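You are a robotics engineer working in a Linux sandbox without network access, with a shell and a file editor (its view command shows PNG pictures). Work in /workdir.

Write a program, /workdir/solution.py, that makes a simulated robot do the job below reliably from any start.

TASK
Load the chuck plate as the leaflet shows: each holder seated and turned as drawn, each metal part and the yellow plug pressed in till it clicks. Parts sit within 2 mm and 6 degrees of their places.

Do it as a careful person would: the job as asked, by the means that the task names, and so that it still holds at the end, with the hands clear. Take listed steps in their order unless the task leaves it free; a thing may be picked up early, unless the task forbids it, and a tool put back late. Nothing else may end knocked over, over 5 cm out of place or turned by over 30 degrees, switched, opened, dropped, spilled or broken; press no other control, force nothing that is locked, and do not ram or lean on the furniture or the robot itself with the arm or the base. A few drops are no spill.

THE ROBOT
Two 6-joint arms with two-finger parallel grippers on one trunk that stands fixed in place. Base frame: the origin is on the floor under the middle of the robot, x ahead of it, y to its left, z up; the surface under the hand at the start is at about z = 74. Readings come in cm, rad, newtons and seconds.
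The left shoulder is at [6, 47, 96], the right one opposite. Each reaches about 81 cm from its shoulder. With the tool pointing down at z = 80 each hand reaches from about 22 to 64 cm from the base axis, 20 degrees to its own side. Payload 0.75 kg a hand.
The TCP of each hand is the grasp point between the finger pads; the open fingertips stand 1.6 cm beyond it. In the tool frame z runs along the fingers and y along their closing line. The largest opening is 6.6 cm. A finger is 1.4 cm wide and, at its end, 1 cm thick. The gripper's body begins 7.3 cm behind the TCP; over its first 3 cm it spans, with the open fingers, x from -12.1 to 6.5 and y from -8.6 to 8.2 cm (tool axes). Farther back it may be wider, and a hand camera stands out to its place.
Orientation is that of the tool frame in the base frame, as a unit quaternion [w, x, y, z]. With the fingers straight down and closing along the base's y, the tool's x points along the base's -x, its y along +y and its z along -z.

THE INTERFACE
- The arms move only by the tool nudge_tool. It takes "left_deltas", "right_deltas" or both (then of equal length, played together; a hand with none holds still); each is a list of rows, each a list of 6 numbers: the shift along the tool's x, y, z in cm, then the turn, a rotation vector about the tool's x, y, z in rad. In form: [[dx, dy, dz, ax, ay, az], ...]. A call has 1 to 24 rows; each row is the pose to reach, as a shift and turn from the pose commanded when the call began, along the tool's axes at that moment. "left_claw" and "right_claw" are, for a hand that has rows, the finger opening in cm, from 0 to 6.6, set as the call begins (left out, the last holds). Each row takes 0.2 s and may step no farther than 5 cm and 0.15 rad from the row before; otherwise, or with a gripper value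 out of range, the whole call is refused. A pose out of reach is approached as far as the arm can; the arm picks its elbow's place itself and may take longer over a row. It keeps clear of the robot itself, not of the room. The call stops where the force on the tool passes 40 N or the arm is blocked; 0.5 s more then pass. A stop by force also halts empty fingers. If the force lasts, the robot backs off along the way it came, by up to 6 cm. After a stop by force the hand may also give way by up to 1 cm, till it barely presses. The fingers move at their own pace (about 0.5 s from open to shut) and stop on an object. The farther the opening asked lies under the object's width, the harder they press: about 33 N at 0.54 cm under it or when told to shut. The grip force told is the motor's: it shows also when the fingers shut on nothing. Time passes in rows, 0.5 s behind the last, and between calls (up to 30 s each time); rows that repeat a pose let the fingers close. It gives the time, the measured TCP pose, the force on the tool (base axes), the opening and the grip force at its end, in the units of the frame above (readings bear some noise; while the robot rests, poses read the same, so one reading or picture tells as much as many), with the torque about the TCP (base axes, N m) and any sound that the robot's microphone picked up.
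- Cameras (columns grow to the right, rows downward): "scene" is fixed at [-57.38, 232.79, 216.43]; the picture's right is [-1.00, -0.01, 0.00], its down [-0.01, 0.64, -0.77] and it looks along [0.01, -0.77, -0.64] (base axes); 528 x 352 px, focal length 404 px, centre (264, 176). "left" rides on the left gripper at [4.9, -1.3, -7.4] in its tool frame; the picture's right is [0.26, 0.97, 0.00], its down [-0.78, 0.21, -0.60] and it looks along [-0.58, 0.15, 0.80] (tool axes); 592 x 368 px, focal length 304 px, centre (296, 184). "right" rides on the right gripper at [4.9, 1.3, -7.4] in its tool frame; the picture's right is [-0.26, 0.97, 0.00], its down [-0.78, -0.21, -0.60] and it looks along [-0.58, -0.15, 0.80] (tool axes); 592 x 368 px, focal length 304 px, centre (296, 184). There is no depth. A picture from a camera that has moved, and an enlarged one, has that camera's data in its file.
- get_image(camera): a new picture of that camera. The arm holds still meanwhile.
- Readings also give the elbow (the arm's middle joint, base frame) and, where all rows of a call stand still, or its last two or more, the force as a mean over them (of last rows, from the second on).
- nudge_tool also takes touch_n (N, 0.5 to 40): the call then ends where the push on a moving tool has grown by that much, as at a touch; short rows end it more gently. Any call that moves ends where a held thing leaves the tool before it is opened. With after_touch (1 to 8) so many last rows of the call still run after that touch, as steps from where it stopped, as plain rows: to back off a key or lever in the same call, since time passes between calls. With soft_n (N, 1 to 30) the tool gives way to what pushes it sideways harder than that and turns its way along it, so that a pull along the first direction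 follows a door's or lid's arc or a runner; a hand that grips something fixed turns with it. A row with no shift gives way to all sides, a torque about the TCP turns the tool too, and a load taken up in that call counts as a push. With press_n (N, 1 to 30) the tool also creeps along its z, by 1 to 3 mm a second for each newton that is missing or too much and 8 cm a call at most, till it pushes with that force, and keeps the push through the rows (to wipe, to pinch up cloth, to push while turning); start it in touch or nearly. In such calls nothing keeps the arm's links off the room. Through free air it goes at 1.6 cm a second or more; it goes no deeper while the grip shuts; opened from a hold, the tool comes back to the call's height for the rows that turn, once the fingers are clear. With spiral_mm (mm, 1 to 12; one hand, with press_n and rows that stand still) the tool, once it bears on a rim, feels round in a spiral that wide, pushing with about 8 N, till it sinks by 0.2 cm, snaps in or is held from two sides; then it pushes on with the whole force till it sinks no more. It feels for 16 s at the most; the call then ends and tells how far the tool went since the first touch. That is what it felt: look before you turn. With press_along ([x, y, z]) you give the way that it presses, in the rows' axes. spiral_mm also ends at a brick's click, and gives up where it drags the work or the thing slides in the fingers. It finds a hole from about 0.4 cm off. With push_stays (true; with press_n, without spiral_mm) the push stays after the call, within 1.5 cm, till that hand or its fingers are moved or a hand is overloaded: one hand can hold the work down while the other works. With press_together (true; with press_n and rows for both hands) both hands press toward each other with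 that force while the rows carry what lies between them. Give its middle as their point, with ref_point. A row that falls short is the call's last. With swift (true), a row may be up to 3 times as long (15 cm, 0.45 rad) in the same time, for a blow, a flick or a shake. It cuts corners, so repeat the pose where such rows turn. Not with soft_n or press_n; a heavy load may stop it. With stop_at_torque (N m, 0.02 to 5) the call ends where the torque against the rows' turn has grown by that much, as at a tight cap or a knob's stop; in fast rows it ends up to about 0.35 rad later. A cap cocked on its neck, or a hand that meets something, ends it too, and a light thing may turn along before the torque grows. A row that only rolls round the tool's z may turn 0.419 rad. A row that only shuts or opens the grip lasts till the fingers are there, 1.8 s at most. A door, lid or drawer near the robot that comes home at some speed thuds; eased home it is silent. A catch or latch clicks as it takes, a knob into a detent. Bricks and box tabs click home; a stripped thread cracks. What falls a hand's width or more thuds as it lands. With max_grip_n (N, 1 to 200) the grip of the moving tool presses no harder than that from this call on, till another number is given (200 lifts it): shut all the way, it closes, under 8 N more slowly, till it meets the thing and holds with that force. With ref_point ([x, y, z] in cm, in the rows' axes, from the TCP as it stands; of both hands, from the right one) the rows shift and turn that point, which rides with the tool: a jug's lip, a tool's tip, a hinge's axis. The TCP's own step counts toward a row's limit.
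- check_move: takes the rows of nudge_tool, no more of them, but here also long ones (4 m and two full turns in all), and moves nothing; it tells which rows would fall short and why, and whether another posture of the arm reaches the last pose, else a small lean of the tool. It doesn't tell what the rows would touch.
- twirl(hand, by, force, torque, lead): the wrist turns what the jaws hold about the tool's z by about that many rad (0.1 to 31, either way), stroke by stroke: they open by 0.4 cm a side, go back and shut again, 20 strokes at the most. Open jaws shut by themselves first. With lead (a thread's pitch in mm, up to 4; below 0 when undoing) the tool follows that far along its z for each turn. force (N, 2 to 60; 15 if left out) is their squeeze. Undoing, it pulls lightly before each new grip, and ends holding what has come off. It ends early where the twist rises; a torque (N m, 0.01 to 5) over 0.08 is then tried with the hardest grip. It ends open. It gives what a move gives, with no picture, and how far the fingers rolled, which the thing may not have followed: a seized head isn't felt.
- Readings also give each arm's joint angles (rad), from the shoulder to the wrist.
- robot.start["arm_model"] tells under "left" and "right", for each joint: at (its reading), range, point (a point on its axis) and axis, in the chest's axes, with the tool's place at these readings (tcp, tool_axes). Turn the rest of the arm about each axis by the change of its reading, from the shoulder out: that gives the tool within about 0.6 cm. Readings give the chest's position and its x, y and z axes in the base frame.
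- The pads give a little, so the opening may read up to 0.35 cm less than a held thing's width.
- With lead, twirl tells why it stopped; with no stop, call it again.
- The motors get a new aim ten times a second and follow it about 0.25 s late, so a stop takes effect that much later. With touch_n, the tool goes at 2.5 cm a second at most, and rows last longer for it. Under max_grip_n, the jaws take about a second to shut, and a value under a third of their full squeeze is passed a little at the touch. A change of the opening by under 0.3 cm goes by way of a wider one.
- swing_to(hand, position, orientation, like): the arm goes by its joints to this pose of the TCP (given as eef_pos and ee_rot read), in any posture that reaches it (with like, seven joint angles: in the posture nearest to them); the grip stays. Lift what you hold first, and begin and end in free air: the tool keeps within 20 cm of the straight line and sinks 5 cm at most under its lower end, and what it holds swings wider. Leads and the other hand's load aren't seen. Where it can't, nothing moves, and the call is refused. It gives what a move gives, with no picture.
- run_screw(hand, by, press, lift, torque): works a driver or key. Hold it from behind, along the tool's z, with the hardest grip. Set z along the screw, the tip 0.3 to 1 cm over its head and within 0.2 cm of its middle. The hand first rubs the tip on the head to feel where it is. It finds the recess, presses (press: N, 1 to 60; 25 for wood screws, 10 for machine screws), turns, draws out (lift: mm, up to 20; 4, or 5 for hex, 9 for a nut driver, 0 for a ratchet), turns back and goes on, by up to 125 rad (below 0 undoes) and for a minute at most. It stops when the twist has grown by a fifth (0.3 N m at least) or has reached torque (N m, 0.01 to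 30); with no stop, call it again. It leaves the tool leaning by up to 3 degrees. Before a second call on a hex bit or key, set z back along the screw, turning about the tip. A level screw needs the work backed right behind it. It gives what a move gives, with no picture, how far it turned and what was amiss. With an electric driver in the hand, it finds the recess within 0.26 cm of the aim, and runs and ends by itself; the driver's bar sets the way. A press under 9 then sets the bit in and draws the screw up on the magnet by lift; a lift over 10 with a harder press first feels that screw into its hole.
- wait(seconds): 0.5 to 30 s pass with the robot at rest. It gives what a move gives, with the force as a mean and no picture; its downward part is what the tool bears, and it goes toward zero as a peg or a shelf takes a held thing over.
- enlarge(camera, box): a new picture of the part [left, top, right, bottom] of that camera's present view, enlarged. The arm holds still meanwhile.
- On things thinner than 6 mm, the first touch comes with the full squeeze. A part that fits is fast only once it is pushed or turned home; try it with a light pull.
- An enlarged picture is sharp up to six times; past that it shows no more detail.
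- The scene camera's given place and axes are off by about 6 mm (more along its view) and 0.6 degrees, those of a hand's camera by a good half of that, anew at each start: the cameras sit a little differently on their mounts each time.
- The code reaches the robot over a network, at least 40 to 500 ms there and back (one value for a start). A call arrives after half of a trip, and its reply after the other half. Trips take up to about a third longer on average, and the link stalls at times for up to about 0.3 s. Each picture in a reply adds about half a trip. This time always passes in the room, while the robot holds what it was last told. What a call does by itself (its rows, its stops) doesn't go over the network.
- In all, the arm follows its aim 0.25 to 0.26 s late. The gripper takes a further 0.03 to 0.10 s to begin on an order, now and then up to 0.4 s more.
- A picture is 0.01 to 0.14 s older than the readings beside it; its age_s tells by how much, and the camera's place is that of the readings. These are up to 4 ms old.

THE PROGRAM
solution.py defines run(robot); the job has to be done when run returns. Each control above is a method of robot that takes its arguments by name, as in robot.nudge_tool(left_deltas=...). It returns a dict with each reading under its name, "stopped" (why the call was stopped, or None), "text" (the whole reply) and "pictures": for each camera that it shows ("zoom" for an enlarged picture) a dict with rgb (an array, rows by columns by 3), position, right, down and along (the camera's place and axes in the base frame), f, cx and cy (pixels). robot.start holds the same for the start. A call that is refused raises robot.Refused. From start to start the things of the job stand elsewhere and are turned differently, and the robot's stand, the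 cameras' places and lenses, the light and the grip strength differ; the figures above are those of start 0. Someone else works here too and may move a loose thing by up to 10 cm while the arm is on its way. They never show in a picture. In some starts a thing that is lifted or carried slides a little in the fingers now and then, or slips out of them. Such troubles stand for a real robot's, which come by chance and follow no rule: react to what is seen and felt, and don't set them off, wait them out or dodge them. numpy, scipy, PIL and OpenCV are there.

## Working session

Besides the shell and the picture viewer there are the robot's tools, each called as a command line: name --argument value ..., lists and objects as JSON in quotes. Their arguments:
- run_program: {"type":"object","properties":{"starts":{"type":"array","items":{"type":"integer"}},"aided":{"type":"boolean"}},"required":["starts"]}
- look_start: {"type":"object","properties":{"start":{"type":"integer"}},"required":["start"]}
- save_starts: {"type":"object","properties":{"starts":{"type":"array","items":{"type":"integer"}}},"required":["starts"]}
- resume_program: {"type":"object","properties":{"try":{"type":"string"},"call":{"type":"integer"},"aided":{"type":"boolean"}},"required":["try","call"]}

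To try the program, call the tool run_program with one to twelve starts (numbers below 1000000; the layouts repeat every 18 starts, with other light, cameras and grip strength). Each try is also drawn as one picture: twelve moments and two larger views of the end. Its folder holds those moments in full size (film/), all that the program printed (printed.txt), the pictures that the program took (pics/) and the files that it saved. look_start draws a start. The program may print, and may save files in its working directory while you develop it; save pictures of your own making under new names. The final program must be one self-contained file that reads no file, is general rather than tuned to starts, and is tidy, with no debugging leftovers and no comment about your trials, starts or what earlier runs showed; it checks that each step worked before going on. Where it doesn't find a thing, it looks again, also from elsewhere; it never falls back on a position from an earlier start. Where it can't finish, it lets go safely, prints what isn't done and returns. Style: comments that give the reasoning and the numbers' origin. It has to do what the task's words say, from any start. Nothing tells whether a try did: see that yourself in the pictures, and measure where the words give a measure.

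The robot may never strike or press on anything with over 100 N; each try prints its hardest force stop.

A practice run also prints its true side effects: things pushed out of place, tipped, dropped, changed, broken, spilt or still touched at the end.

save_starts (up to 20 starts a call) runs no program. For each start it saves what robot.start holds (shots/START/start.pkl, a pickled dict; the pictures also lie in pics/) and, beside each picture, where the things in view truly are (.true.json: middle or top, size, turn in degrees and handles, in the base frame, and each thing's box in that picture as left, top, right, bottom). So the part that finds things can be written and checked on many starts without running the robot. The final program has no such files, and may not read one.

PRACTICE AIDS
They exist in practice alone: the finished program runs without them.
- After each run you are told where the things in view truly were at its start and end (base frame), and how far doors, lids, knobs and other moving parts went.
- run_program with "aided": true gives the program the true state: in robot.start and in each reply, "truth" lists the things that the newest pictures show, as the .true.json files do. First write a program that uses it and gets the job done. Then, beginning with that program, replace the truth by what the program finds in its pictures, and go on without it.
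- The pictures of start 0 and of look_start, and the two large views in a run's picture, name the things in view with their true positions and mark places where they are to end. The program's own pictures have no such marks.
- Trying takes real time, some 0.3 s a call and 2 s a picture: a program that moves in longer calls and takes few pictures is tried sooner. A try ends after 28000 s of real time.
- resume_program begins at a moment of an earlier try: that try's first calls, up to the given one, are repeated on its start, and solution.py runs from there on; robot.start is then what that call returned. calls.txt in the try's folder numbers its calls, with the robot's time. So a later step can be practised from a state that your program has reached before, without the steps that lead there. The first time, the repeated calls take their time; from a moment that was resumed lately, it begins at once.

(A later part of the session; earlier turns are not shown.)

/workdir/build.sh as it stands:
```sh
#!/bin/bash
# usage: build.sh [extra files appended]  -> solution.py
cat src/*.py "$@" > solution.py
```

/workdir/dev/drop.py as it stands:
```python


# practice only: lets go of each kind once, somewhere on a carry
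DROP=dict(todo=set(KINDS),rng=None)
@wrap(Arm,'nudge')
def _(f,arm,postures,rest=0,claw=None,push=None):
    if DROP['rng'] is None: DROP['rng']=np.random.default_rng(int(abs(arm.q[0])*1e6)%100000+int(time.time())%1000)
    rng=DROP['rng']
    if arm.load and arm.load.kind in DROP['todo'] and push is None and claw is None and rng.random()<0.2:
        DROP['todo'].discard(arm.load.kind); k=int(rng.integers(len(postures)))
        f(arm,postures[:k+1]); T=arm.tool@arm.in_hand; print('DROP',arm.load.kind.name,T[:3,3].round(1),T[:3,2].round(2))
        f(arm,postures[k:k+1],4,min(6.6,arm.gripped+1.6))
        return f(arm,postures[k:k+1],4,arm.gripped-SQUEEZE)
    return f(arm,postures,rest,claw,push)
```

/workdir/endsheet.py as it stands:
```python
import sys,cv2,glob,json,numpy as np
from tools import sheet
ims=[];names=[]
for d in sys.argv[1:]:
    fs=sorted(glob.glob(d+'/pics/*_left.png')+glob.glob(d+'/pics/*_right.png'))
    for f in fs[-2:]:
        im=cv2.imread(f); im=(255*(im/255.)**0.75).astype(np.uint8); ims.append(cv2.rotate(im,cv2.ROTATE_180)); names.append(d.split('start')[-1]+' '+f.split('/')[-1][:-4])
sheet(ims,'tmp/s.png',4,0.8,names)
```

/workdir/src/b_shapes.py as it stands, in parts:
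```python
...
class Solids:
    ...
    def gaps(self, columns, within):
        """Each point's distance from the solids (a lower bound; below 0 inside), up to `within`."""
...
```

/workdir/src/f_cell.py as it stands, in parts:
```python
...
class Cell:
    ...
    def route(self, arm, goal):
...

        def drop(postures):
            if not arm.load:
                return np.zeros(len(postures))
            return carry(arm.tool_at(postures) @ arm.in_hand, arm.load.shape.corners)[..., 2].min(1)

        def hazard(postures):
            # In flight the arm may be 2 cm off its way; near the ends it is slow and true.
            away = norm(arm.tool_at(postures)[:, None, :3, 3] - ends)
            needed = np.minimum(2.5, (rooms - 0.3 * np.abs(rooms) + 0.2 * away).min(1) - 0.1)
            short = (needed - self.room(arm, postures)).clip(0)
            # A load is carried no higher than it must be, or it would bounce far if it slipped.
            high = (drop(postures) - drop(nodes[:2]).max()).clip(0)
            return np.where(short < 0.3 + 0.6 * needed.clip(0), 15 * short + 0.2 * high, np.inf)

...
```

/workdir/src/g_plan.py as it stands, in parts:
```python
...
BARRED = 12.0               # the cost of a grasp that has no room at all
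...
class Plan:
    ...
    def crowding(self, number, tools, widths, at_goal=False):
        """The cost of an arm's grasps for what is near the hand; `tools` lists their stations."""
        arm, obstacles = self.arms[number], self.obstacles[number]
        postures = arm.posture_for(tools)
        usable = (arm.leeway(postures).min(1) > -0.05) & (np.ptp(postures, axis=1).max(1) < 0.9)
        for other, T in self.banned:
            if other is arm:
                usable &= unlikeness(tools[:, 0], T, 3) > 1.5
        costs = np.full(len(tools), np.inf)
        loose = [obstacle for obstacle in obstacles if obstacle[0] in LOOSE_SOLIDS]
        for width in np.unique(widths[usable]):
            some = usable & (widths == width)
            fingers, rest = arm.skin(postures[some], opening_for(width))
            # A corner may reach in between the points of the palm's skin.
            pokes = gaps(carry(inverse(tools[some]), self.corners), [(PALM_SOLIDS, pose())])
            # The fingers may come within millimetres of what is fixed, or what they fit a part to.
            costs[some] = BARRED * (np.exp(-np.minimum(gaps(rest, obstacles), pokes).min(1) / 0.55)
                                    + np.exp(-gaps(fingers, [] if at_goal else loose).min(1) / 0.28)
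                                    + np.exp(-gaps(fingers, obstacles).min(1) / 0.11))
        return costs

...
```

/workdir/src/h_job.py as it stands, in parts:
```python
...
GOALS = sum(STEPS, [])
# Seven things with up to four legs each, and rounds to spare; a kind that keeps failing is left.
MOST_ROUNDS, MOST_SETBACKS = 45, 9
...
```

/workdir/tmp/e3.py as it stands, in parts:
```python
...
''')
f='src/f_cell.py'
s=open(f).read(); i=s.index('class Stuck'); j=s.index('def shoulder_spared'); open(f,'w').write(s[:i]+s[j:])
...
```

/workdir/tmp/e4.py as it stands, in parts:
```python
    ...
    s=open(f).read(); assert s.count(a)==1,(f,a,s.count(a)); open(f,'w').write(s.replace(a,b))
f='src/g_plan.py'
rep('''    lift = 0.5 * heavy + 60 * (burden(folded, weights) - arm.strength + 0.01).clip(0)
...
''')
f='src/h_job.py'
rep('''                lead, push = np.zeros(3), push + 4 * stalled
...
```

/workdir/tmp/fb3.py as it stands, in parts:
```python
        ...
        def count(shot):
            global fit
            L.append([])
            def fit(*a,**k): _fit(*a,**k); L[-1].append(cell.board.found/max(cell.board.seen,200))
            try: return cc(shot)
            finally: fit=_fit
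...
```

```bash
cd /workdir && python - <<'E'
import re
def sub(p,a,b):
    s=open(p).read(); assert s.count(a)==1,(p,a,s.count(a)); open(p,'w').write(s.replace(a,b))
sub('src/g_plan.py','''            costs[some] = BARRED * (np.exp(-np.minimum(gaps(rest, obstacles), pokes).min(1) / 0.55)
                                    + np.exp(-gaps(fingers, [] if at_goal else loose).min(1) / 0.28)
                                    + np.exp(-gaps(fingers, obstacles).min(1) / 0.11))
''','''            rooms = np.stack([np.minimum(gaps(rest, obstacles), pokes),
                              gaps(fingers, [] if at_goal else loose), gaps(fingers, obstacles)], -1)
            costs[some] = BARRED * np.exp(-rooms.min(1).clip(-5) / [0.55, 0.28, 0.11]).sum(1)
''')
sub('src/f_cell.py','''        def drop(postures):
            if not arm.load:''','''        def load_height(postures):
            if not arm.load:''')
sub('src/f_cell.py','''high = (drop(postures) - drop(nodes[:2]).max()).clip(0)''','''high = (load_height(postures) - load_height(nodes[:2]).max()).clip(0)''')
sub('src/h_job.py','# Seven things with up to four legs each, and rounds to spare;','# Seven things with up to five legs each, and rounds to spare;')
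E
awk 'length > 100 {print FILENAME": "FNR": "length}' src/*.py; cat src/b_shapes.py | sed -n 150,360p
```

```text
src/g_plan.py: 181: 101
            rows = rows[~(seam | (heights.max(1) < -0.01)) | np.isin(rows[:, 13], (k, -1))]
        self.points, self.tangents, self.one, self.other = np.split(rows[:, :12], 4, axis=1)
        self.lengths = rows[:, 12]
        self.outline_only = ((self.one * self.other).sum(1) > 0.9) & (rows[:, 13] >= 0)
        self.corners = np.vstack(self.pieces)[ConvexHull(np.vstack(self.pieces)).vertices]
        return self

    def showing(self, eye):
        """The numbers of the edge points that the thing itself does not hide from the eye."""
        rays = eye - self.points
        one, other = (rays * self.one).sum(1) > 0, (rays * self.other).sum(1) > 0
        some = np.nonzero(np.where(self.outline_only, one != other, one | other))[0]
        return some[self.solids.entry(eye, self.points[some]) >= 1]

    def sketch(self, eyes, count):
        """For each eye, a count of evenly spread edge points that show, and the length each
        stands for.  Searches ask often, so they are kept, in steps of about ten degrees.
        """
        keys = [(count, *way) for way in np.round(unit(eyes) * 6).tolist()]
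        for key in set(keys) - self.sketches.keys():
            way = unit(np.array(key[1:]) + 0.01)
            some = self.showing(way * norm(eyes[0]))
            lengths = np.cumsum(self.lengths[some] * norm(np.cross(self.tangents[some], way)))
            picked = np.searchsorted(lengths, (np.arange(count) + 0.5) / count * lengths[-1])
            self.sketches[key] = some[picked], lengths[-1] / count
        return map(np.array, zip(*map(self.sketches.get, keys)))


# All poses are kept in the board's frame: its origin lies on the board under the plate's middle,
# x points away from the orange strip, y from chuck 4 to chuck 1, and z up.
BOARD_X, BOARD_Y, TABLE_Z = (-8.7, 21.3), (-32.0, 28.0), -1.0
PITCH = 9.0                                 # of the chucks, and of the rack's holes
CHUCKS = {number: np.array([0.8, (2.5 - number) * PITCH, 5.2]) for number in (1, 2, 3, 4)}
RACK_HOLES = [np.array([15.8, y, 4.8]) for y in (4.5, 13.5, 22.5)]
STAND_HOLE = np.array([0.3, -27.0, 2.2])
BORES = np.array([*CHUCKS.values(), *RACK_HOLES, STAND_HOLE])


def board_shape():
    """Rounded edges are drawn along the middle of the rounding, up to 0.5 mm inside the faces."""
    shape = Shape(0.35)
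    shape.solid(box(BOARD_X, BOARD_Y, (TABLE_Z, 0)))
    shape.solid(octagon(5.78, 18.48, 0.55, (0, 1.56)))                          # plate
    shape.mark(box((-5.42, -3.21), 17.5, (1.6, 1.6))[[0, 2, 6, 4]], EZ)         # orange strip
    prism = np.vstack([box((1.87, 2.79), 0.244, (0, 0.28)), box((1.87, 2.79), 0.1, (0, 0.556))])
    for top in CHUCKS.values():
        shape.solid(octagon(3.47, 3.47, 0.46, (-3.64, -0.01)) + top)
        shape.disc(top, EZ, 1.09, 20)
        shape.disc(top - 0.02 * EZ, EZ, 0.99, 20)
        for corners, screw in zip(quarter_turned(prism), quarter_turned(np.array([2.9, 1.35, 0]))):
            shape.solid(corners + top)
            shape.disc(screw + top, EZ, 0.23, 8)
    shape.solid(box((12.83, 18.77), (0.53, 26.47), (0, 4.75)))                  # rack
    shape.solid(box((-2.17, 2.77), (-29.47, -24.53), (0, 2.15)))                # the plug's stand
    for hole in RACK_HOLES + [STAND_HOLE]:
        shape.disc(hole - 0.04 * EZ, EZ, 1.05, 16)
    return shape.finish()


def leaflet_shape():
    """An A3 board that leans back; the origin lies under the middle of its lower edge."""
    shape = Shape(1.0)
    shape.solid(np.vstack([box((0, 0.4), 21, (0, 0)), box((13.4, 13.8), 21, (26.5, 26.5))]))
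    return shape.finish()


# The loose things have their origin in the middle of their outer box and z up as they are fitted.
# Their x is the way across the holder's slot, y the way along it.

def holder_shape():
    shape = Shape(0.22)
    shape.solid(box(2.48, 2.48, (0.12, 2.6)))
    for jaw, cheek in zip(half_turned(box((1.33, 2.48), 2.48, (2.6, 4.98))),
                          half_turned(box(2.0, (2.48, 2.8), (1.24, 3.76)))):
        shape.solid(jaw)
        shape.solid(cheek)
    for side in (-1, 1):
        shape.edge(*box((2.48 * side,) * 2, 2.48, (2.6, 2.6))[[0, 2]], side * EX, side * EX)
        for other in (-1, 1):
            for radius in (0.375, 0.19):                                        # brass rings
                shape.disc(np.array([2.53 * side, 1.3 * other, 3.95]), side * EX, radius, 10)
            shape.disc(np.array([1.2 * other, 2.83 * side, 1.93]), side * EY, 0.28, 8)
    for feet in (box((1.72, 2.48), (1.72, 2.48), (-0.56, 0.12)),
                 box((1.86, 2.48), (0.31, 0.95), (-0.42, 0.12)),
                 box((1.86, 2.48), (-0.95, -0.31), (-0.42, 0.12))):
        for foot in quarter_turned(feet):
            shape.solid(foot)
    shape.lathe((0.79, 0.12), (0.79, -1.86))                                    # spigot
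    shape.lathe((0.51, -1.86), (0.51, -2.65))
    shape.lathe((0.85, -2.65), (0.85, -3.2), (0.41, -4.08))
    shape.lathe((0.41, -4.08), (0.6, -4.65), (0.46, -5.0))
    return shape.finish()


PART_X, PART_Y = 1.275, 2.45                # half sizes, the same for all three parts
SLIT_PITCH = 0.885                          # of the rows of slits in the block's upper half


def slit_block_shape():
    shape = Shape(0.22)
    shape.solid(box(PART_X, PART_Y, 5.1))
    return shape.finish()


def comb_shape():
    shape = Shape(0.22)
    shape.solid(box(PART_X, PART_Y, (-3.3, 1.3)))
    for y in np.linspace(-1, 1, 4) * (PART_Y - 0.35):
        shape.solid(box(PART_X, (y - 0.35, y + 0.35), (1.3, 3.3)))
    return shape.finish()


def punch_shape():
    shape = Shape(0.22)
    shape.solid(box(PART_X, PART_Y, (-3.8, 0.98)))
    shape.solid(box(PART_X, 0.8, (0.98, 1.85)))
    shape.solid(np.vstack([box(PART_X, 0.8, (1.85, 1.85)), box(PART_X, 1.6, (3.8, 3.8))]))
    return shape.finish()


def plug_shape():
    shape = Shape(0.22)
    shape.lathe((1.11, 0), (1.11, 1.9), (1.01, 2.0))
    shape.lathe((1.51, -0.32), (1.51, 0))
    shape.lathe((0.89, -2.0), (0.89, -0.32))
    return shape.finish()


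def yellow(colour):
    red, green, blue = colour
    return 0.95 * green < red < 1.6 * green and blue < 0.68 * green


def grey(colour):
    return np.ptp(colour) < 10 + 0.3 * max(colour)


def black(colour):
    return grey(colour) and max(colour) < 70


PAD = 0.9                   # the middle of the finger pads lies this far beyond the TCP
RIM = 0.6                   # and keeps this far from the edges of what it grips


def faces(axis, width, *spans):
    """A pair of opposite faces, and the box in which the middle between the pads may lie."""
    corners = box(*spans)
    return axis, width, corners.min(0), corners.max(0)


def part_faces(low, high):
    spans = PART_X - RIM, PART_Y - RIM, (low + RIM, high - RIM)
    return [faces(EX, 2 * PART_X, 0, *spans[1:]), faces(EY, 2 * PART_Y, spans[0], 0, spans[2])]


class Kind:
    """A kind of loose thing, and the regular grasps on it: poses of the tool in the thing's frame.

    The pads meet on the thing's axis at `height`: near the centre of its mass, yet so high that
    the fingertips stay clear of whatever it is fitted into.  They close across the upright ones of
    its `faces`, and the fingers may lean about their closing line.  The weight, in N, is what the
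    arm's sag under the thing amounts to.
    """

    def __init__(self, name, count, shape, coloured, weight, centre, height, faces):
        self.name, self.count, self.shape, self.coloured = name, count, shape, coloured
        self.weight, self.centre, self.faces = weight, centre * EZ, faces
        self.skin, self.foot = skin(shape.pieces, 0.8), -shape.corners[:, 2].min()
        sides = [(np.arctan2(axis[1], axis[0]) + half * np.pi, width)
                 for axis, width, low, high in faces for half in (0.5, 1.5)
                 if axis[2] == 0 and low[2] <= height <= high[2]]
        (spins, widths), leans = np.transpose(sides), np.arange(-160, 161, 10) * DEG
        axes = about(EZ, spins)[:, None] @ about(EY, np.pi + leans)
        self.grasps = drawn_back(pose(height * EZ, axes.reshape(-1, 3, 3)), PAD)
        self.widths = np.repeat(widths, len(leans))


HOLDER = Kind('holder', 3, holder_shape(), grey, 3.3, 2.0, 2.2, [
    faces(EX, 4.96, 0, 1.8, (0.7, 4.3)), faces(EY, 5.6, 1.4, 0, (1.8, 3.2)),
    *[faces(EZ, 5.45, (x, x), 2.0, (2.25, 2.25)) for x in (-1.95, 1.95)],       # jaw and feet
    *[faces(axis, 1.58, 0, 0, (-2.9, -1.2)) for axis in ring(1, 0, 8)[:4]]])    # spigot
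SLIT_BLOCK = Kind('slit block', 1, slit_block_shape(), grey, 3.4, 0, 0.8, part_faces(-5.1, 5.1))
COMB = Kind('brass comb', 1, comb_shape(), yellow, 6.1, -0.35, 0.6, part_faces(-3.3, 2.6))
PUNCH = Kind('dovetail punch', 1, punch_shape(), black, 5.8, -0.4, 0.1, part_faces(-3.8, 0.98))
PLUG = Kind('plug', 1, plug_shape(), yellow, 0.2, 0, 1.5, [
    *[faces(axis, 2.22, 0, 0, (1.0, 1.6)) for axis in ring(1, 0, 12)[:6]],      # knob
    faces(EY, 3.02, 0.4, 0, (-0.4, 0.1)), faces(EY, 1.78, 0.3, 0, (-1.8, -1.3)),    # flange, stem
    faces(EZ, 4.0, 0.6, 0.4, 0)])
KINDS = PLUG, COMB, PUNCH, HOLDER, SLIT_BLOCK       # those easiest to tell come first
SEATS = {HOLDER: 0.6, PLUG: 0.32}                   # their origins' heights over a bore's rim
SLOT_FLOOR, SLOT_RIM = 2.6, 4.98                    # in a holder's frame


def in_holder(kind, holder_pose):
    return holder_pose @ pose((SLOT_FLOOR + kind.foot) * EZ)


class Body:
    """A shape at a pose."""

    def __init__(self, shape, at, kind=None):
        self.shape, self.pose, self.kind = shape, at, kind
```

```bash
cd /workdir && python - <<'E'
def sub(p,a,b):
    s=open(p).read(); assert s.count(a)==1,(p,a,s.count(a)); open(p,'w').write(s.replace(a,b))
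sub('src/g_plan.py','''            rooms = np.stack([np.minimum(gaps(rest, obstacles), pokes),
                              gaps(fingers, [] if at_goal else loose), gaps(fingers, obstacles)], -1)
            costs[some] = BARRED * np.exp(-rooms.min(1).clip(-5) / [0.55, 0.28, 0.11]).sum(1)
''','''            rooms = np.min([np.minimum(gaps(rest, obstacles), pokes),
                            gaps(fingers, [] if at_goal else loose), gaps(fingers, obstacles)], 2)
            costs[some] = BARRED * np.exp(-rooms.T.clip(-5) / [0.55, 0.28, 0.11]).sum(1)
''')
E
awk 'length > 100 {print FILENAME": "FNR": "length}' src/*.py; ./build.sh dev/log.py; cat dev/p1.py; time python dev/p1.py 3 2>&1 | tail -12; cat sum.sh
```

```text
exec(open('dev/prod.py').read()); exec(open('dev/data.py').read())
KN={k.name:k for k in KINDS}; _s=open('dev/log.py').read(); exec(_s[_s.index('def descr'):_s.index('def PLANNED')])
def mkjob(k):
    L,X=pickle.load(open(f'/workdir/runs/{RUNS.get(k,"010")}_start{k}/log.pkl','rb'))
    class R: start=X['start']
    job=Job(R); cell=job.cell; F,Lp,P=pickle.load(open(f'tmp/found{k}.pkl','rb'))
    for a,(g,e,s) in zip(cell.arms,X['arms']): a.guess,a.errors,a.spread=g,e,s; a.q=PARKED.copy()
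    cell.leaflet=Body(leaflet_shape(),Lp); cell.things=[Body(KN[n].shape,p,KN[n]) for n,p in F]; cell.surveyed=True
    for b in cell.things:
        if b.kind is SLIT_BLOCK and k in(0,2,4,9,15): b.pose=b.pose@pose(axes=about(EX,np.pi))
    return job
def mkcell(k): return mkjob(k).cell
def setq(a,q): a.q=q-a.joint_errors(q,a.errors); a.q=q-a.joint_errors(a.q,a.errors)
def simulate(job,routes=True):
    cell=job.cell; out=[]
    for n in range(30):
        p=job.next_plan(True)
        if not p: break
        a,G,w,use,site,last=p.legs[0]; th=p.thing; msg=descr(p)
        if routes and use!=DRAG:
          try:
            setq(cell.other(a),PARKED); a.opening=opening_for(w); cell.route(a,a.posture_for(drawn_back(th.pose@G,BACK_OFF)))
            a.load,a.opening,a.held=th,w,inverse(a.eye)@inverse(G); path=a.posture_for(raised(th.pose@G,np.linspace(0,LIFT,12)))
            if burden(path[0],a.weight)>a.strength: path=shoulder_spared(path)
            setq(a,path[-1]); t=time.time(); legs=cell.route(a,a.posture_for(raised(site,mouth_of(th.kind,site)+2.8)@G))
            if len(legs)>3 or time.time()-t>3: msg+=' R%d/%.0fs/room%.1f'%(len(legs),time.time()-t,cell.room(a,np.vstack(legs)).min())
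          except Stuck as e: msg+=' NOROUTE(%s)'%('loaded' if a.load else 'empty')
          a.load=None; setq(a,a.posture_for(drawn_back(site@G,BACK_OFF))); 
        th.pose=site; job.reached|={g for g in sum(STEPS,[]) if g.holds(th)}; job.note_fitted()
        if p.cost>7 or 'R' in msg: out.append(msg)
    return len(job.fitted),out
if __name__=='__main__':
  for k in map(int,sys.argv[1:]):
    job=mkjob(k); t=time.time(); n,out=simulate(job)
    print(k,'done',n,'t%.0f'%(time.time()-t),'\n    '.join(['']+out),flush=True)
3 done 7 t10 
    lder 7.1 [r5.0 20>20 b0.94>0.60 e0.99>1.99@1,-14]
#!/bin/bash
# condensed view of a trace
grep "PLAN\| laid \| sink \|PRINT\|stopped in\|END\|SLITS" $1/trace.txt | sed 's/: the force on the tool.*//' | awk '/PLAN/{printf "\n%s",$0; nl=1; next} /sink/{gsub(/\[/,"");split($6,a,"|"); if(nl)printf "\n    "; nl=0; printf "%d:%.1f ",$3,a[1]; next} {printf "\n   %s",$0; nl=1}' | cut -c1-220; echo
real	0m14.256s
user	0m13.517s
sys	0m0.285s
```

run_program --starts '[138,140,141,142,143,144]'

```text
start 138: the program ran to its end; ended at 1036 s after 393 calls; force stops 0; side effects: none; picture: runs/050_start138/film.png
truly, at the start (base frame, cm): sprung holder middle [54.8, 26.4, 79.0], turned 12.0 degrees; sprung holder middle [46.4, 25.0, 79.0], turned 115.0 degrees; slit block middle [43.6, -31.1, 80.1], turned -131.0 degrees; brass comb middle [60.9, -11.5, 75.3], turned -70.0 degrees; dovetail punch middle [52.8, -26.9, 78.8], turned 79.0 degrees; blanking plug middle [34.5, -27.3, 77.0], turned -32.0 degrees; chuck plate middle [35.7, -5.0, 77.9], turned -90.0 degrees; chuck kit board middle [42.0, -7.0, 76.9], turned -90.0 degrees
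truly, at the end (base frame, cm): sprung holder middle [36.5, -0.5, 80.8], turned 90.0 degrees; sprung holder middle [36.5, 8.5, 80.8], turned 0.0 degrees; sprung holder middle [36.5, -18.5, 80.8], turned 0.0 degrees; slit block middle [36.5, 8.5, 88.5], turned 180.0 degrees; brass comb middle [36.5, -0.5, 86.7], turned 90.0 degrees; dovetail punch middle [36.5, -18.5, 87.2], turned 180.0 degrees; blanking plug middle [36.5, -9.5, 80.4], turned -127.0 degrees; blue parts case middle [34.0, -56.0, 74.8], turned -8.0 degrees; red parts case middle [48.0, -55.5, 74.8], turned 7.0 degrees; brown mailer left inner wall middle [38.1, -67.6, 74.1], turned to 0.0 degrees (shut 90.0, open 0.0); brown mailer left wall top middle [38.1, -70.7, 74.1], turned to 0.0 degrees (shut 90.0, open 0.0); brown mailer left outer wall middle [38.1, -74.0, 74.1], turned to -0.0 degrees (shut 90.0, open 0.0); brown mailer left front ear middle [30.1, -75.0, 74.1], turned to -0.0 degrees (shut 90.0, open 0.0)
truly, parts that move: brown mailer left inner wall turns from 90 (shut) to 0 (open) degrees: 0 at the start, 0 to 0 on the way, 0 at the end; brown mailer left wall top turns from 90 (shut) to 0 (open) degrees: 0 at the start, 0 to 0 on the way, 0 at the end; brown mailer left outer wall turns from 90 (shut) to 0 (open) degrees: -0 at the start, -0 to -0 on the way, -0 at the end; brown mailer left front ear turns from 90 (shut) to 0 (open) degrees: -0 at the start, -0 to -0 on the way, -0 at the end; brown mailer left back ear turns from 90 (shut) to 0 (open) degrees: 0 at the start, 0 to 0 on the way, 0 at the end; brown mailer left lid wing turns from 90 (shut) to 0 (open) degrees: 0 at the start, 0 to 0 on the way, 0 at the end; brown mailer back wall turns from 90 (shut) to 0 (open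) degrees: -0 at the start, -0 to -0 on the way, -0 at the end
things have moved near the brass comb
The chuck plate is loaded.

start 140: the program ran to its end; ended at 847 s after 380 calls; force stops 0; side effects: none; picture: runs/050_start140/film.png
truly, at the start (base frame, cm): sprung holder middle [57.9, 24.4, 79.0], turned 81.0 degrees; sprung holder middle [63.0, 7.4, 76.8], turned 96.0 degrees; sprung holder middle [51.4, -9.8, 80.0], turned -75.0 degrees; slit block middle [50.3, -32.9, 80.1], turned -97.0 degrees; brass comb middle [62.1, -12.0, 75.3], turned 26.0 degrees; dovetail punch middle [51.3, -25.5, 78.8], turned -152.0 degrees; blanking plug middle [58.1, -28.9, 76.0], turned -75.0 degrees; chuck plate middle [35.7, -5.0, 77.9], turned -90.0 degrees; chuck kit board middle [42.0, -7.0, 76.9], turned -90.0 degrees
truly, at the end (base frame, cm): sprung holder middle [36.5, 8.4, 80.8], turned 0.0 degrees; sprung holder middle [36.5, -0.5, 80.8], turned 91.0 degrees; sprung holder middle [36.5, -18.5, 80.8], turned 0.0 degrees; slit block middle [36.5, 8.4, 88.5], turned 0.0 degrees; brass comb middle [36.5, -0.5, 86.7], turned 91.0 degrees; dovetail punch middle [36.5, -18.5, 87.2], turned 180.0 degrees; blanking plug middle [36.5, -9.5, 80.4], turned 49.0 degrees; blue parts case middle [34.0, -56.0, 74.8], turned -8.0 degrees; red parts case middle [48.0, -55.5, 74.8], turned 7.0 degrees; brown mailer left inner wall middle [38.1, -67.6, 74.1], turned to 0.0 degrees (shut 90.0, open 0.0); brown mailer left wall top middle [38.1, -70.8, 74.1], turned to 0.0 degrees (shut 90.0, open 0.0); brown mailer left outer wall middle [38.1, -74.0, 74.1], turned to -0.0 degrees (shut 90.0, open 0.0); brown mailer left front ear middle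 [30.1, -75.0, 74.1], turned to -0.0 degrees (shut 90.0, open 0.0)
truly, parts that move: brown mailer left inner wall turns from 90 (shut) to 0 (open) degrees: 0 at the start, 0 to 0 on the way, 0 at the end; brown mailer left outer wall turns from 90 (shut) to 0 (open) degrees: -0 at the start, -0 to -0 on the way, -0 at the end; brown mailer left wall top turns from 90 (shut) to 0 (open) degrees: 0 at the start, 0 to 0 on the way, 0 at the end; brown mailer left front ear turns from 90 (shut) to 0 (open) degrees: -0 at the start, -0 to -0 on the way, -0 at the end; brown mailer left lid wing turns from 90 (shut) to 0 (open) degrees: 0 at the start, 0 to 0 on the way, 0 at the end
The chuck plate is loaded.

start 141: the program ran to its end; ended at 695 s after 267 calls; force stops 0; side effects: none; picture: runs/050_start141/film.png
truly, at the start (base frame, cm): sprung holder middle [53.1, 32.1, 79.0], turned 90.0 degrees; sprung holder middle [58.5, -1.7, 79.0], turned 148.0 degrees; sprung holder middle [35.5, -22.9, 80.0], turned -78.0 degrees; slit block middle [32.1, -35.0, 79.1], turned 8.0 degrees; brass comb middle [44.7, -29.3, 78.3], turned -145.0 degrees; dovetail punch middle [46.7, -14.1, 78.8], turned 5.0 degrees; blanking plug middle [44.3, -22.1, 77.0], turned 100.0 degrees; chuck plate middle [35.7, 0.0, 77.9], turned -90.0 degrees; chuck kit board middle [42.0, -2.0, 76.9], turned -90.0 degrees; blue parts case middle [34.0, -51.0, 74.8], turned -8.0 degrees; red parts case middle [48.0, -50.5, 74.8], turned 7.0 degrees
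truly, at the end (base frame, cm): sprung holder middle [36.5, 13.5, 80.8], turned 0.0 degrees; sprung holder middle [36.5, 4.5, 80.8], turned 90.0 degrees; sprung holder middle [36.5, -13.5, 80.8], turned 0.0 degrees; slit block middle [36.5, 13.5, 88.5], turned 0.0 degrees; brass comb middle [36.5, 4.5, 86.7], turned 90.0 degrees; dovetail punch middle [36.5, -13.5, 87.2], turned 180.0 degrees; blanking plug middle [36.5, -4.5, 80.4], turned 22.0 degrees; blue parts case middle [34.0, -51.0, 74.8], turned -8.0 degrees; red parts case middle [48.0, -50.5, 74.8], turned 7.0 degrees; brown mailer left inner wall middle [38.1, -62.6, 74.1], turned to 0.0 degrees (shut 90.0, open 0.0); brown mailer left wall top middle [38.1, -65.8, 74.1], turned to 0.0 degrees (shut 90.0, open 0.0); brown mailer left outer wall middle [38.1, -69.0, 74.1], turned to -0.0 degrees (shut 90.0, open 0.0); brown mailer left front ear middle [30.1, -70.0, 74.1], turned to -0.0 degrees (shut 90.0, open 0.0); brown mailer left back ear middle [46.1, -70.0, 74.1], turned to 0.0 degrees (shut 90.0, open 0.0)
truly, parts that move: brown mailer left inner wall turns from 90 (shut) to 0 (open) degrees: 0 at the start, 0 to 0 on the way, 0 at the end; brown mailer left wall top turns from 90 (shut) to 0 (open) degrees: 0 at the start, 0 to 0 on the way, 0 at the end; brown mailer left outer wall turns from 90 (shut) to 0 (open) degrees: -0 at the start, -0 to -0 on the way, -0 at the end; brown mailer left back ear turns from 90 (shut) to 0 (open) degrees: 0 at the start, 0 to 0 on the way, 0 at the end; brown mailer left front ear turns from 90 (shut) to 0 (open) degrees: -0 at the start, -0 to -0 on the way, -0 at the end
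The chuck plate is loaded.

start 142: the program ran to its end; ended at 1297 s after 478 calls; force stops 0; side effects: none; picture: runs/050_start142/film.png
truly, at the start (base frame, cm): sprung holder middle [63.9, 4.4, 76.8], turned 88.0 degrees; sprung holder middle [64.3, -4.6, 76.5], turned 135.0 degrees; sprung holder middle [53.0, 20.3, 79.0], turned -12.0 degrees; slit block middle [50.4, -38.6, 80.1], turned 93.0 degrees; brass comb middle [61.6, -14.8, 75.3], turned -35.0 degrees; dovetail punch middle [43.5, -36.5, 78.8], turned -126.0 degrees; blanking plug middle [48.1, -20.8, 77.0], turned -102.0 degrees; chuck plate middle [35.7, -10.0, 77.9], turned -90.0 degrees; chuck kit board middle [42.0, -12.0, 76.9], turned -90.0 degrees
truly, at the end (base frame, cm): sprung holder middle [36.5, -5.5, 80.8], turned -90.0 degrees; sprung holder middle [36.5, -23.5, 80.8], turned -179.0 degrees; sprung holder middle [36.5, 3.5, 80.8], turned 0.0 degrees; slit block middle [36.5, 3.5, 88.5], turned 0.0 degrees; brass comb middle [36.5, -5.5, 86.7], turned 90.0 degrees; dovetail punch middle [36.5, -23.5, 87.2], turned 1.0 degrees; blanking plug middle [36.5, -14.5, 80.4], turned 165.0 degrees; blue parts case middle [34.0, -61.0, 74.8], turned -8.0 degrees; red parts case middle [48.0, -60.5, 74.8], turned 7.0 degrees; brown mailer left inner wall middle [38.1, -72.6, 74.1], turned to 0.0 degrees (shut 90.0, open 0.0); brown mailer left wall top middle [38.1, -75.7, 74.1], turned to 0.0 degrees (shut 90.0, open 0.0)
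truly, parts that move: brown mailer left inner wall turns from 90 (shut) to 0 (open) degrees: 0 at the start, 0 to 0 on the way, 0 at the end; brown mailer left back ear turns from 90 (shut) to 0 (open) degrees: 0 at the start, 0 to 0 on the way, 0 at the end; brown mailer left lid wing turns from 90 (shut) to 0 (open) degrees: 0 at the start, 0 to 0 on the way, 0 at the end; brown mailer left outer wall turns from 90 (shut) to 0 (open) degrees: -0 at the start, -0 to -0 on the way, -0 at the end; brown mailer left front ear turns from 90 (shut) to 0 (open) degrees: -0 at the start, -0 to -0 on the way, -0 at the end; brown mailer back wall turns from 90 (shut) to 0 (open) degrees: -0 at the start, -0 to -0 on the way, -0 at the end; brown mailer lid turns from 90 (shut) to 0 (open) degrees: -0 at the start, -0 to -0 on the way, -0 at the end; brown mailer left wall top turns from 90 (shut) to 0 (open) degrees: 0 at the start, 0 to 0 on the way, 0 at the end
the holder slipped out of the fingers
the holder has not reached its place
The chuck plate is loaded.

start 143: the program ran to its end; ended at 735 s after 305 calls; force stops 0; side effects: none; picture: runs/050_start143/film.png
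truly, at the start (base frame, cm): sprung holder middle [51.0, 26.9, 79.0], turned 118.0 degrees; sprung holder middle [45.7, 1.2, 77.8], turned -15.0 degrees; sprung holder middle [59.1, 17.2, 79.0], turned -75.0 degrees; slit block middle [56.7, -31.9, 80.1], turned -87.0 degrees; brass comb middle [45.6, -13.4, 78.3], turned -123.0 degrees; dovetail punch middle [28.5, -36.0, 78.8], turned -106.0 degrees; blanking plug middle [56.7, -16.5, 77.0], turned 22.0 degrees; brown mailer left wall top middle [38.1, -70.8, 74.1], turned to 0.0 degrees (shut 90.0, open 0.0); brown mailer left outer wall middle [38.1, -74.0, 74.1], turned to -0.0 degrees (shut 90.0, open 0.0); brown mailer left front ear middle [30.1, -75.0, 74.1], turned to -0.0 degrees (shut 90.0, open 0.0); brown mailer left inner wall middle [38.1, -67.6, 74.1], turned to 0.0 degrees (shut 90.0, open 0.0); chuck plate middle [35.7, -5.0, 77.9], turned -90.0 degrees; chuck kit board middle [42.0, -7.0, 76.9], turned -90.0 degrees; brown mailer left back ear middle [46.1, -75.0, 74.1], turned to 0.0 degrees (shut 90.0, open 0.0); blue parts case middle [34.0, -56.0, 74.8], turned -8.0 degrees; brown mailer front wall middle [30.0, -86.0, 74.1], turned to -0.0 degrees (shut 90.0, open 0.0)
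truly, at the end (base frame, cm): sprung holder middle [36.5, 8.5, 80.8], turned 180.0 degrees; sprung holder middle [36.5, -18.5, 80.8], turned 180.0 degrees; sprung holder middle [36.5, -0.5, 80.8], turned -90.0 degrees; slit block middle [36.5, 8.5, 88.5], turned 0.0 degrees; brass comb middle [36.5, -0.5, 86.7], turned -90.0 degrees; dovetail punch middle [36.5, -18.5, 87.2], turned 0.0 degrees; blanking plug middle [36.5, -9.5, 80.4], turned -130.0 degrees; blue parts case middle [34.0, -56.0, 74.8], turned -8.0 degrees; red parts case middle [48.0, -55.5, 74.8], turned 7.0 degrees; brown mailer left inner wall middle [38.1, -67.6, 74.1], turned to 0.0 degrees (shut 90.0, open 0.0); brown mailer left wall top middle [38.1, -70.8, 74.1], turned to 0.0 degrees (shut 90.0, open 0.0); brown mailer left outer wall middle [38.1, -74.0, 74.1], turned to -0.0 degrees (shut 90.0, open 0.0); brown mailer left front ear middle [30.1, -75.0, 74.1], turned to -0.0 degrees (shut 90.0, open 0.0)
truly, parts that move: brown mailer left wall top turns from 90 (shut) to 0 (open) degrees: 0 at the start, 0 to 0 on the way, 0 at the end; brown mailer left outer wall turns from 90 (shut) to 0 (open) degrees: -0 at the start, -0 to -0 on the way, -0 at the end; brown mailer left front ear turns from 90 (shut) to 0 (open) degrees: -0 at the start, -0 to -0 on the way, -0 at the end; brown mailer left inner wall turns from 90 (shut) to 0 (open) degrees: 0 at the start, 0 to 0 on the way, 0 at the end; brown mailer left back ear turns from 90 (shut) to 0 (open) degrees: 0 at the start, 0 to 0 on the way, 0 at the end; brown mailer front wall turns from 90 (shut) to 0 (open) degrees: -0 at the start, -0 to -0 on the way, -0 at the end; brown mailer left lid wing turns from 90 (shut) to 0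 (open) degrees: 0 at the start, 0 to 0 on the way, 0 at the end
The chuck plate is loaded.

start 144: the program ran to its end; ended at 937 s after 374 calls; force stops 0; side effects: none; picture: runs/050_start144/film.png
truly, at the start (base frame, cm): sprung holder middle [40.0, 29.3, 77.5], turned 168.0 degrees; sprung holder middle [57.7, 29.9, 79.0], turned -93.0 degrees; sprung holder middle [63.8, 16.4, 76.5], turned -180.0 degrees; slit block middle [51.3, 1.2, 80.1], turned -91.0 degrees; brass comb middle [61.3, -20.7, 77.3], turned -55.0 degrees; dovetail punch middle [41.0, -19.0, 78.8], turned 114.0 degrees; blanking plug middle [46.7, -3.9, 77.0], turned 134.0 degrees; chuck plate middle [35.7, 5.0, 77.9], turned -90.0 degrees; chuck kit board middle [42.0, 3.0, 76.9], turned -90.0 degrees; blue parts case middle [34.0, -46.0, 74.8], turned -8.0 degrees; red parts case middle [48.0, -45.5, 74.8], turned 7.0 degrees
truly, at the end (base frame, cm): sprung holder middle [36.5, 9.5, 80.8], turned -90.0 degrees; sprung holder middle [36.5, 18.5, 80.8], turned -180.0 degrees; sprung holder middle [36.5, -8.5, 80.8], turned 180.0 degrees; slit block middle [36.5, 18.5, 88.5], turned 0.0 degrees; brass comb middle [36.5, 9.5, 86.7], turned 90.0 degrees; dovetail punch middle [36.5, -8.5, 87.2], turned 0.0 degrees; blanking plug middle [36.5, 0.5, 80.4], turned -17.0 degrees; blue parts case middle [34.0, -46.0, 74.8], turned -8.0 degrees; brown mailer left inner wall middle [38.1, -57.6, 74.1], turned to 0.0 degrees (shut 90.0, open 0.0); red parts case middle [48.0, -45.5, 74.8], turned 7.0 degrees; brown mailer left wall top middle [38.1, -60.7, 74.1], turned to 0.0 degrees (shut 90.0, open 0.0); brown mailer left outer wall middle [38.1, -64.0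, 74.1], turned to -0.0 degrees (shut 90.0, open 0.0); brown mailer left front ear middle [30.1, -65.0, 74.1], turned to -0.0 degrees (shut 90.0, open 0.0); brown mailer left back ear middle [46.1, -64.9, 74.1], turned to 0.0 degrees (shut 90.0, open 0.0); brown mailer front wall middle [30.0, -76.0, 74.1], turned to -0.0 degrees (shut 90.0, open 0.0); brown mailer left lid wing middle [54.3, -65.9, 74.1], turned to 0.0 degrees (shut 90.0, open 0.0)
truly, parts that move: brown mailer left inner wall turns from 90 (shut) to 0 (open) degrees: 0 at the start, 0 to 0 on the way, 0 at the end; brown mailer left wall top turns from 90 (shut) to 0 (open) degrees: 0 at the start, 0 to 0 on the way, 0 at the end; brown mailer left front ear turns from 90 (shut) to 0 (open) degrees: -0 at the start, -0 to -0 on the way, -0 at the end; brown mailer left outer wall turns from 90 (shut) to 0 (open) degrees: -0 at the start, -0 to -0 on the way, -0 at the end; brown mailer left back ear turns from 90 (shut) to 0 (open) degrees: 0 at the start, 0 to 0 on the way, 0 at the end; brown mailer front wall turns from 90 (shut) to 0 (open) degrees: -0 at the start, -0 to -0 on the way, -0 at the end; brown mailer left lid wing turns from 90 (shut) to 0 (open) degrees: 0 at the start, 0 to 0 on the way, 0 at the end
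The chuck plate is loaded.
```

```bash
cd /workdir && python endsheet.py runs/050_start138 runs/050_start140 runs/050_start141 runs/050_start142 runs/050_start143 runs/050_start144; ./sum.sh runs/050_start142
```

```text
   #37 SLITS [37.39  0.21] calls 0 z 1.0>1.0
#37 PLAN lder 4.4 [l5.0 10>10 b0.88>0.84 e1.09>1.29@1,14]
    0:4.5 0:3.9 0:3.2 0:2.6 0:1.9 0:1.4 0:0.7 0:0.2 0:0.0 4:0.0 8:0.0 
#67 PLAN lder 58.8 [l5.0 DRAG[0.  1.8 0.9] 45>45 b0.84>0.78 e0.65>1.10@31,29L; l5.0 50>50 b1.00>0.82 e0.99>1.13@0,25L; l5.0 30>60 b0.66>0.85 e1.93>1.41@16,22U; l5.6 20>20 b0.88>0.93 e1.21>0.98@1,4]
#83 PLAN comb 19.4 [r4.9 DRAG[-0.7  0.  -1.6] 16>16 b0.80>0.72 e0.75>1.23@27,-20L; r4.9 21>20 b1.06>0.86 e1.18>1.56@12,-20]
#98 PLAN lder 28.3 [r5.5 DRAG[-1.9 -2.   2.2] 44>44 b0.80>0.76 e0.92>0.96@23,-10L; r5.6 20>20 b0.93>0.85 e1.08>1.22@18,-17L; r5.6 40>50 b0.84>0.76 e1.25>1.27@1,-14]
#111 PLAN lder 15.6 [r5.6 20>20 b0.93>0.85 e1.09>1.22@18,-17L; r5.6 40>50 b0.84>0.76 e1.25>1.27@1,-14]
#120 PLAN lder 14.6 [r5.6 HELD[-1.7 -0.   2.4] 19>20 b0.92>0.84 e1.05>1.22@18,-17L; r5.6 40>50 b0.84>0.76 e1.25>1.27@1,-14]
   #122   TEXT stopped in row 13 (right hand): the held thing left the tool; the commanded pose is now the measured one
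   #122 PRINT the holder slipped out of the fingers
   #122 PRINT the holder has not reached its place
#134 PLAN lder 14.9 [r5.6 1>0 b0.88>0.84 e1.13>1.28@18,-17L; r5.6 40>50 b0.85>0.76 e1.24>1.26@1,-14]
   #152 laid -0.18
#156 PLAN lder 8.6 [r5.6 40>50 b0.85>0.76 e1.23>1.26@1,-14]
    0:4.7 0:4.1 0:3.7 0:3.1 0:2.6 0:2.1 0:1.7 0:1.2 0:0.7 0:0.2 0:0.2 4:0.2 8:0.1 
#190 PLAN lder 31.6 [l5.0 48>50 b1.01>0.82 e0.96>1.13@0,25L; l5.0 30>60 b0.66>0.85 e1.93>1.41@16,22U; l5.6 20>20 b0.88>0.93 e1.21>0.98@1,4]
   #215 laid -0.05
#220 PLAN lder 18.1 [l5.0 29>60 b0.67>0.85 e1.90>1.42@16,22U; l5.6 20>20 b0.88>0.93 e1.21>0.99@1,4]
    0:4.7 0:4.1 0:3.6 0:3.3 0:2.8 0:2.2 0:1.7 0:1.3 0:0.8 0:0.5 0:0.1 0:0.1 4:0.0 8:0.0 
#257 PLAN lder 5.7 [l5.6 20>20 b0.88>0.93 e1.20>0.99@1,4]
    0:4.3 0:3.6 0:3.1 0:2.7 0:2.0 0:1.5 0:0.9 0:0.4 0:0.0 0:0.0 4:0.0 8:0.0 
#295 PLAN comb 25.5 [r4.9 21>20 b1.07>0.94 e1.14>1.32@15,-17L; r4.9 10>10 b0.91>0.91 e1.48>1.44@15,-20L; r4.9 30>60 b0.93>0.81 e1.31>1.96@1,4]
   #317 laid 0.06
#321 PLAN comb 15.9 [r4.9 10>10 b0.91>0.91 e1.47>1.44@15,-20L; r4.9 30>60 b0.93>0.81 e1.31>1.96@1,4]
   #341 laid -0.14
#345 PLAN comb 8.7 [r4.9 30>60 b0.94>0.81 e1.29>1.95@1,4]
    0:2.6 0:2.3 0:2.2 3:2.0 0:1.6 0:1.2 0:0.8 0:0.5 0:0.1 0:0.1 4:0.1 8:-0.0 
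#378 PLAN lock 4.8 [r2.5 20>20 b0.81>0.88 e1.23>1.09@1,14]
    0:2.4 0:1.9 0:1.3 0:0.8 0:0.1 0:0.1 4:0.1 8:0.1 12:-0.0 
#408 PLAN unch 4.1 [r2.5 1>0 b0.71>0.67 e1.94>1.88@1,-14]
    0:2.7 0:2.2 0:1.8 0:1.1 0:0.6 0:0.2 0:0.1 4:0.1 8:0.0 
#438 PLAN plug 6.6 [r2.2 1>0 b0.66>0.59 e1.42>1.65@1,-4]
    0:1.8 0:1.4 0:0.8 0:0.3 0:0.0 0:0.0 4:-0.0 8:-0.0 12:-0.1 
   #478 PRINT The chuck plate is loaded.
   #478 END cpu 327 MB 413
```

View /workdir/tmp/s.png

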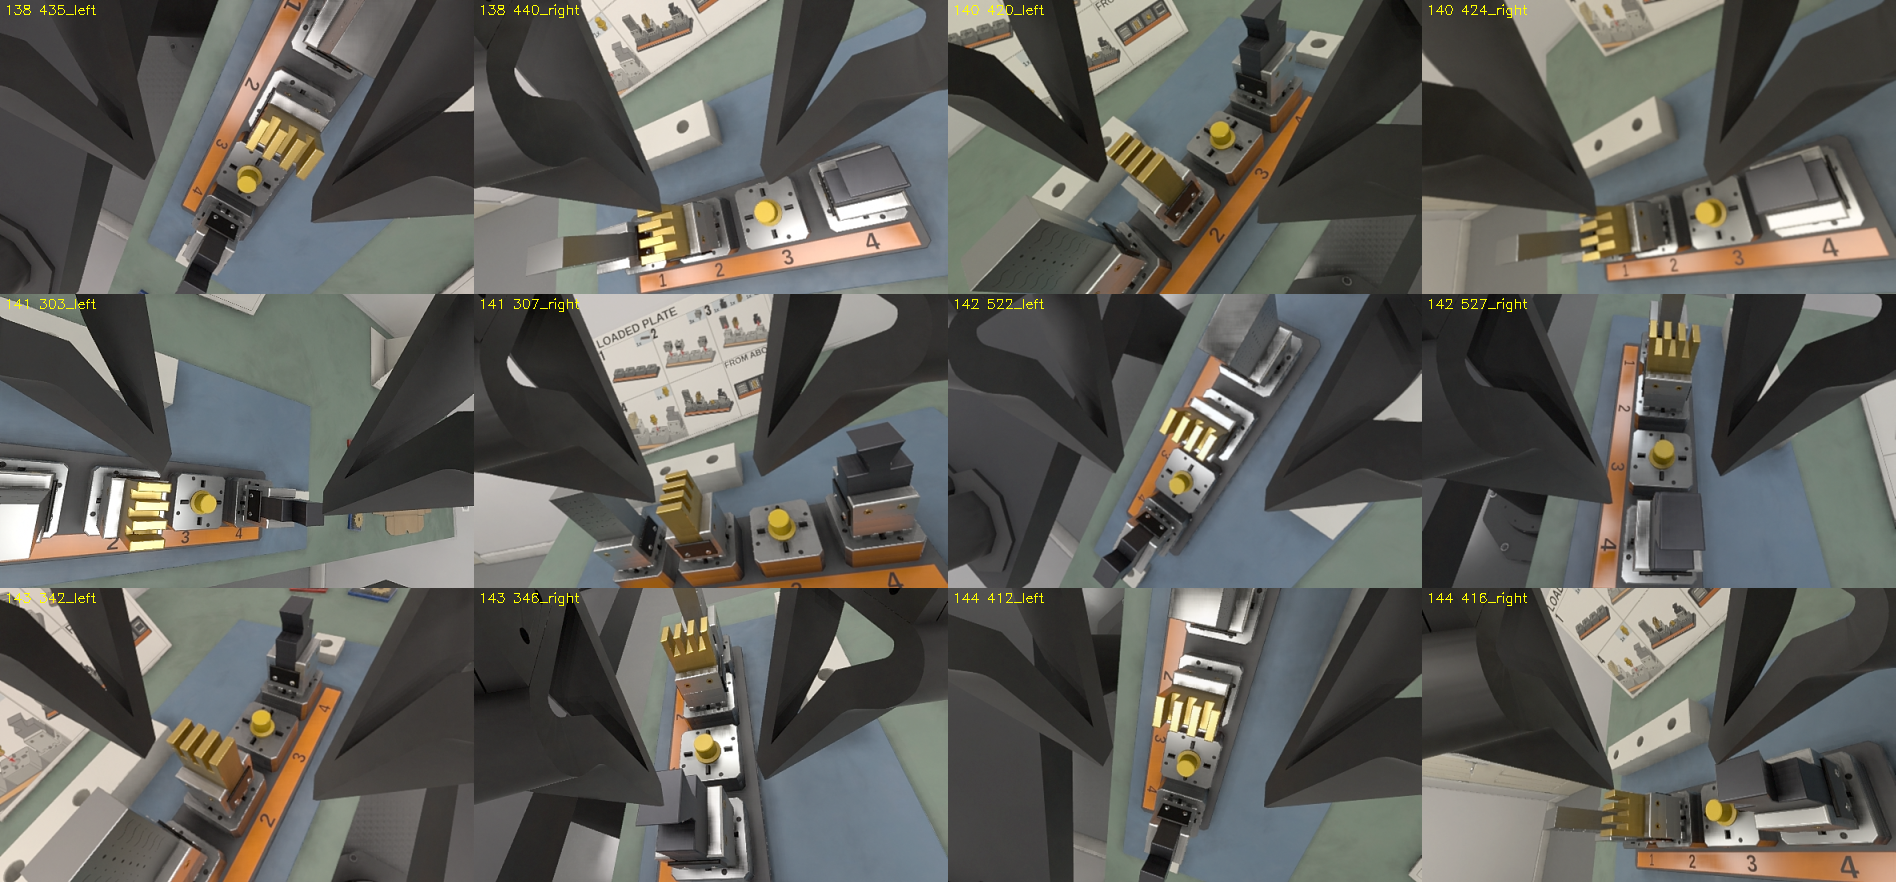

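```bash
cd /workdir && cp -r src tmp/src_bak11 && cat src/*.py > tmp/final_C.py && ./build.sh dev/log.py dev/drop.py
```

```text
(no output)
```

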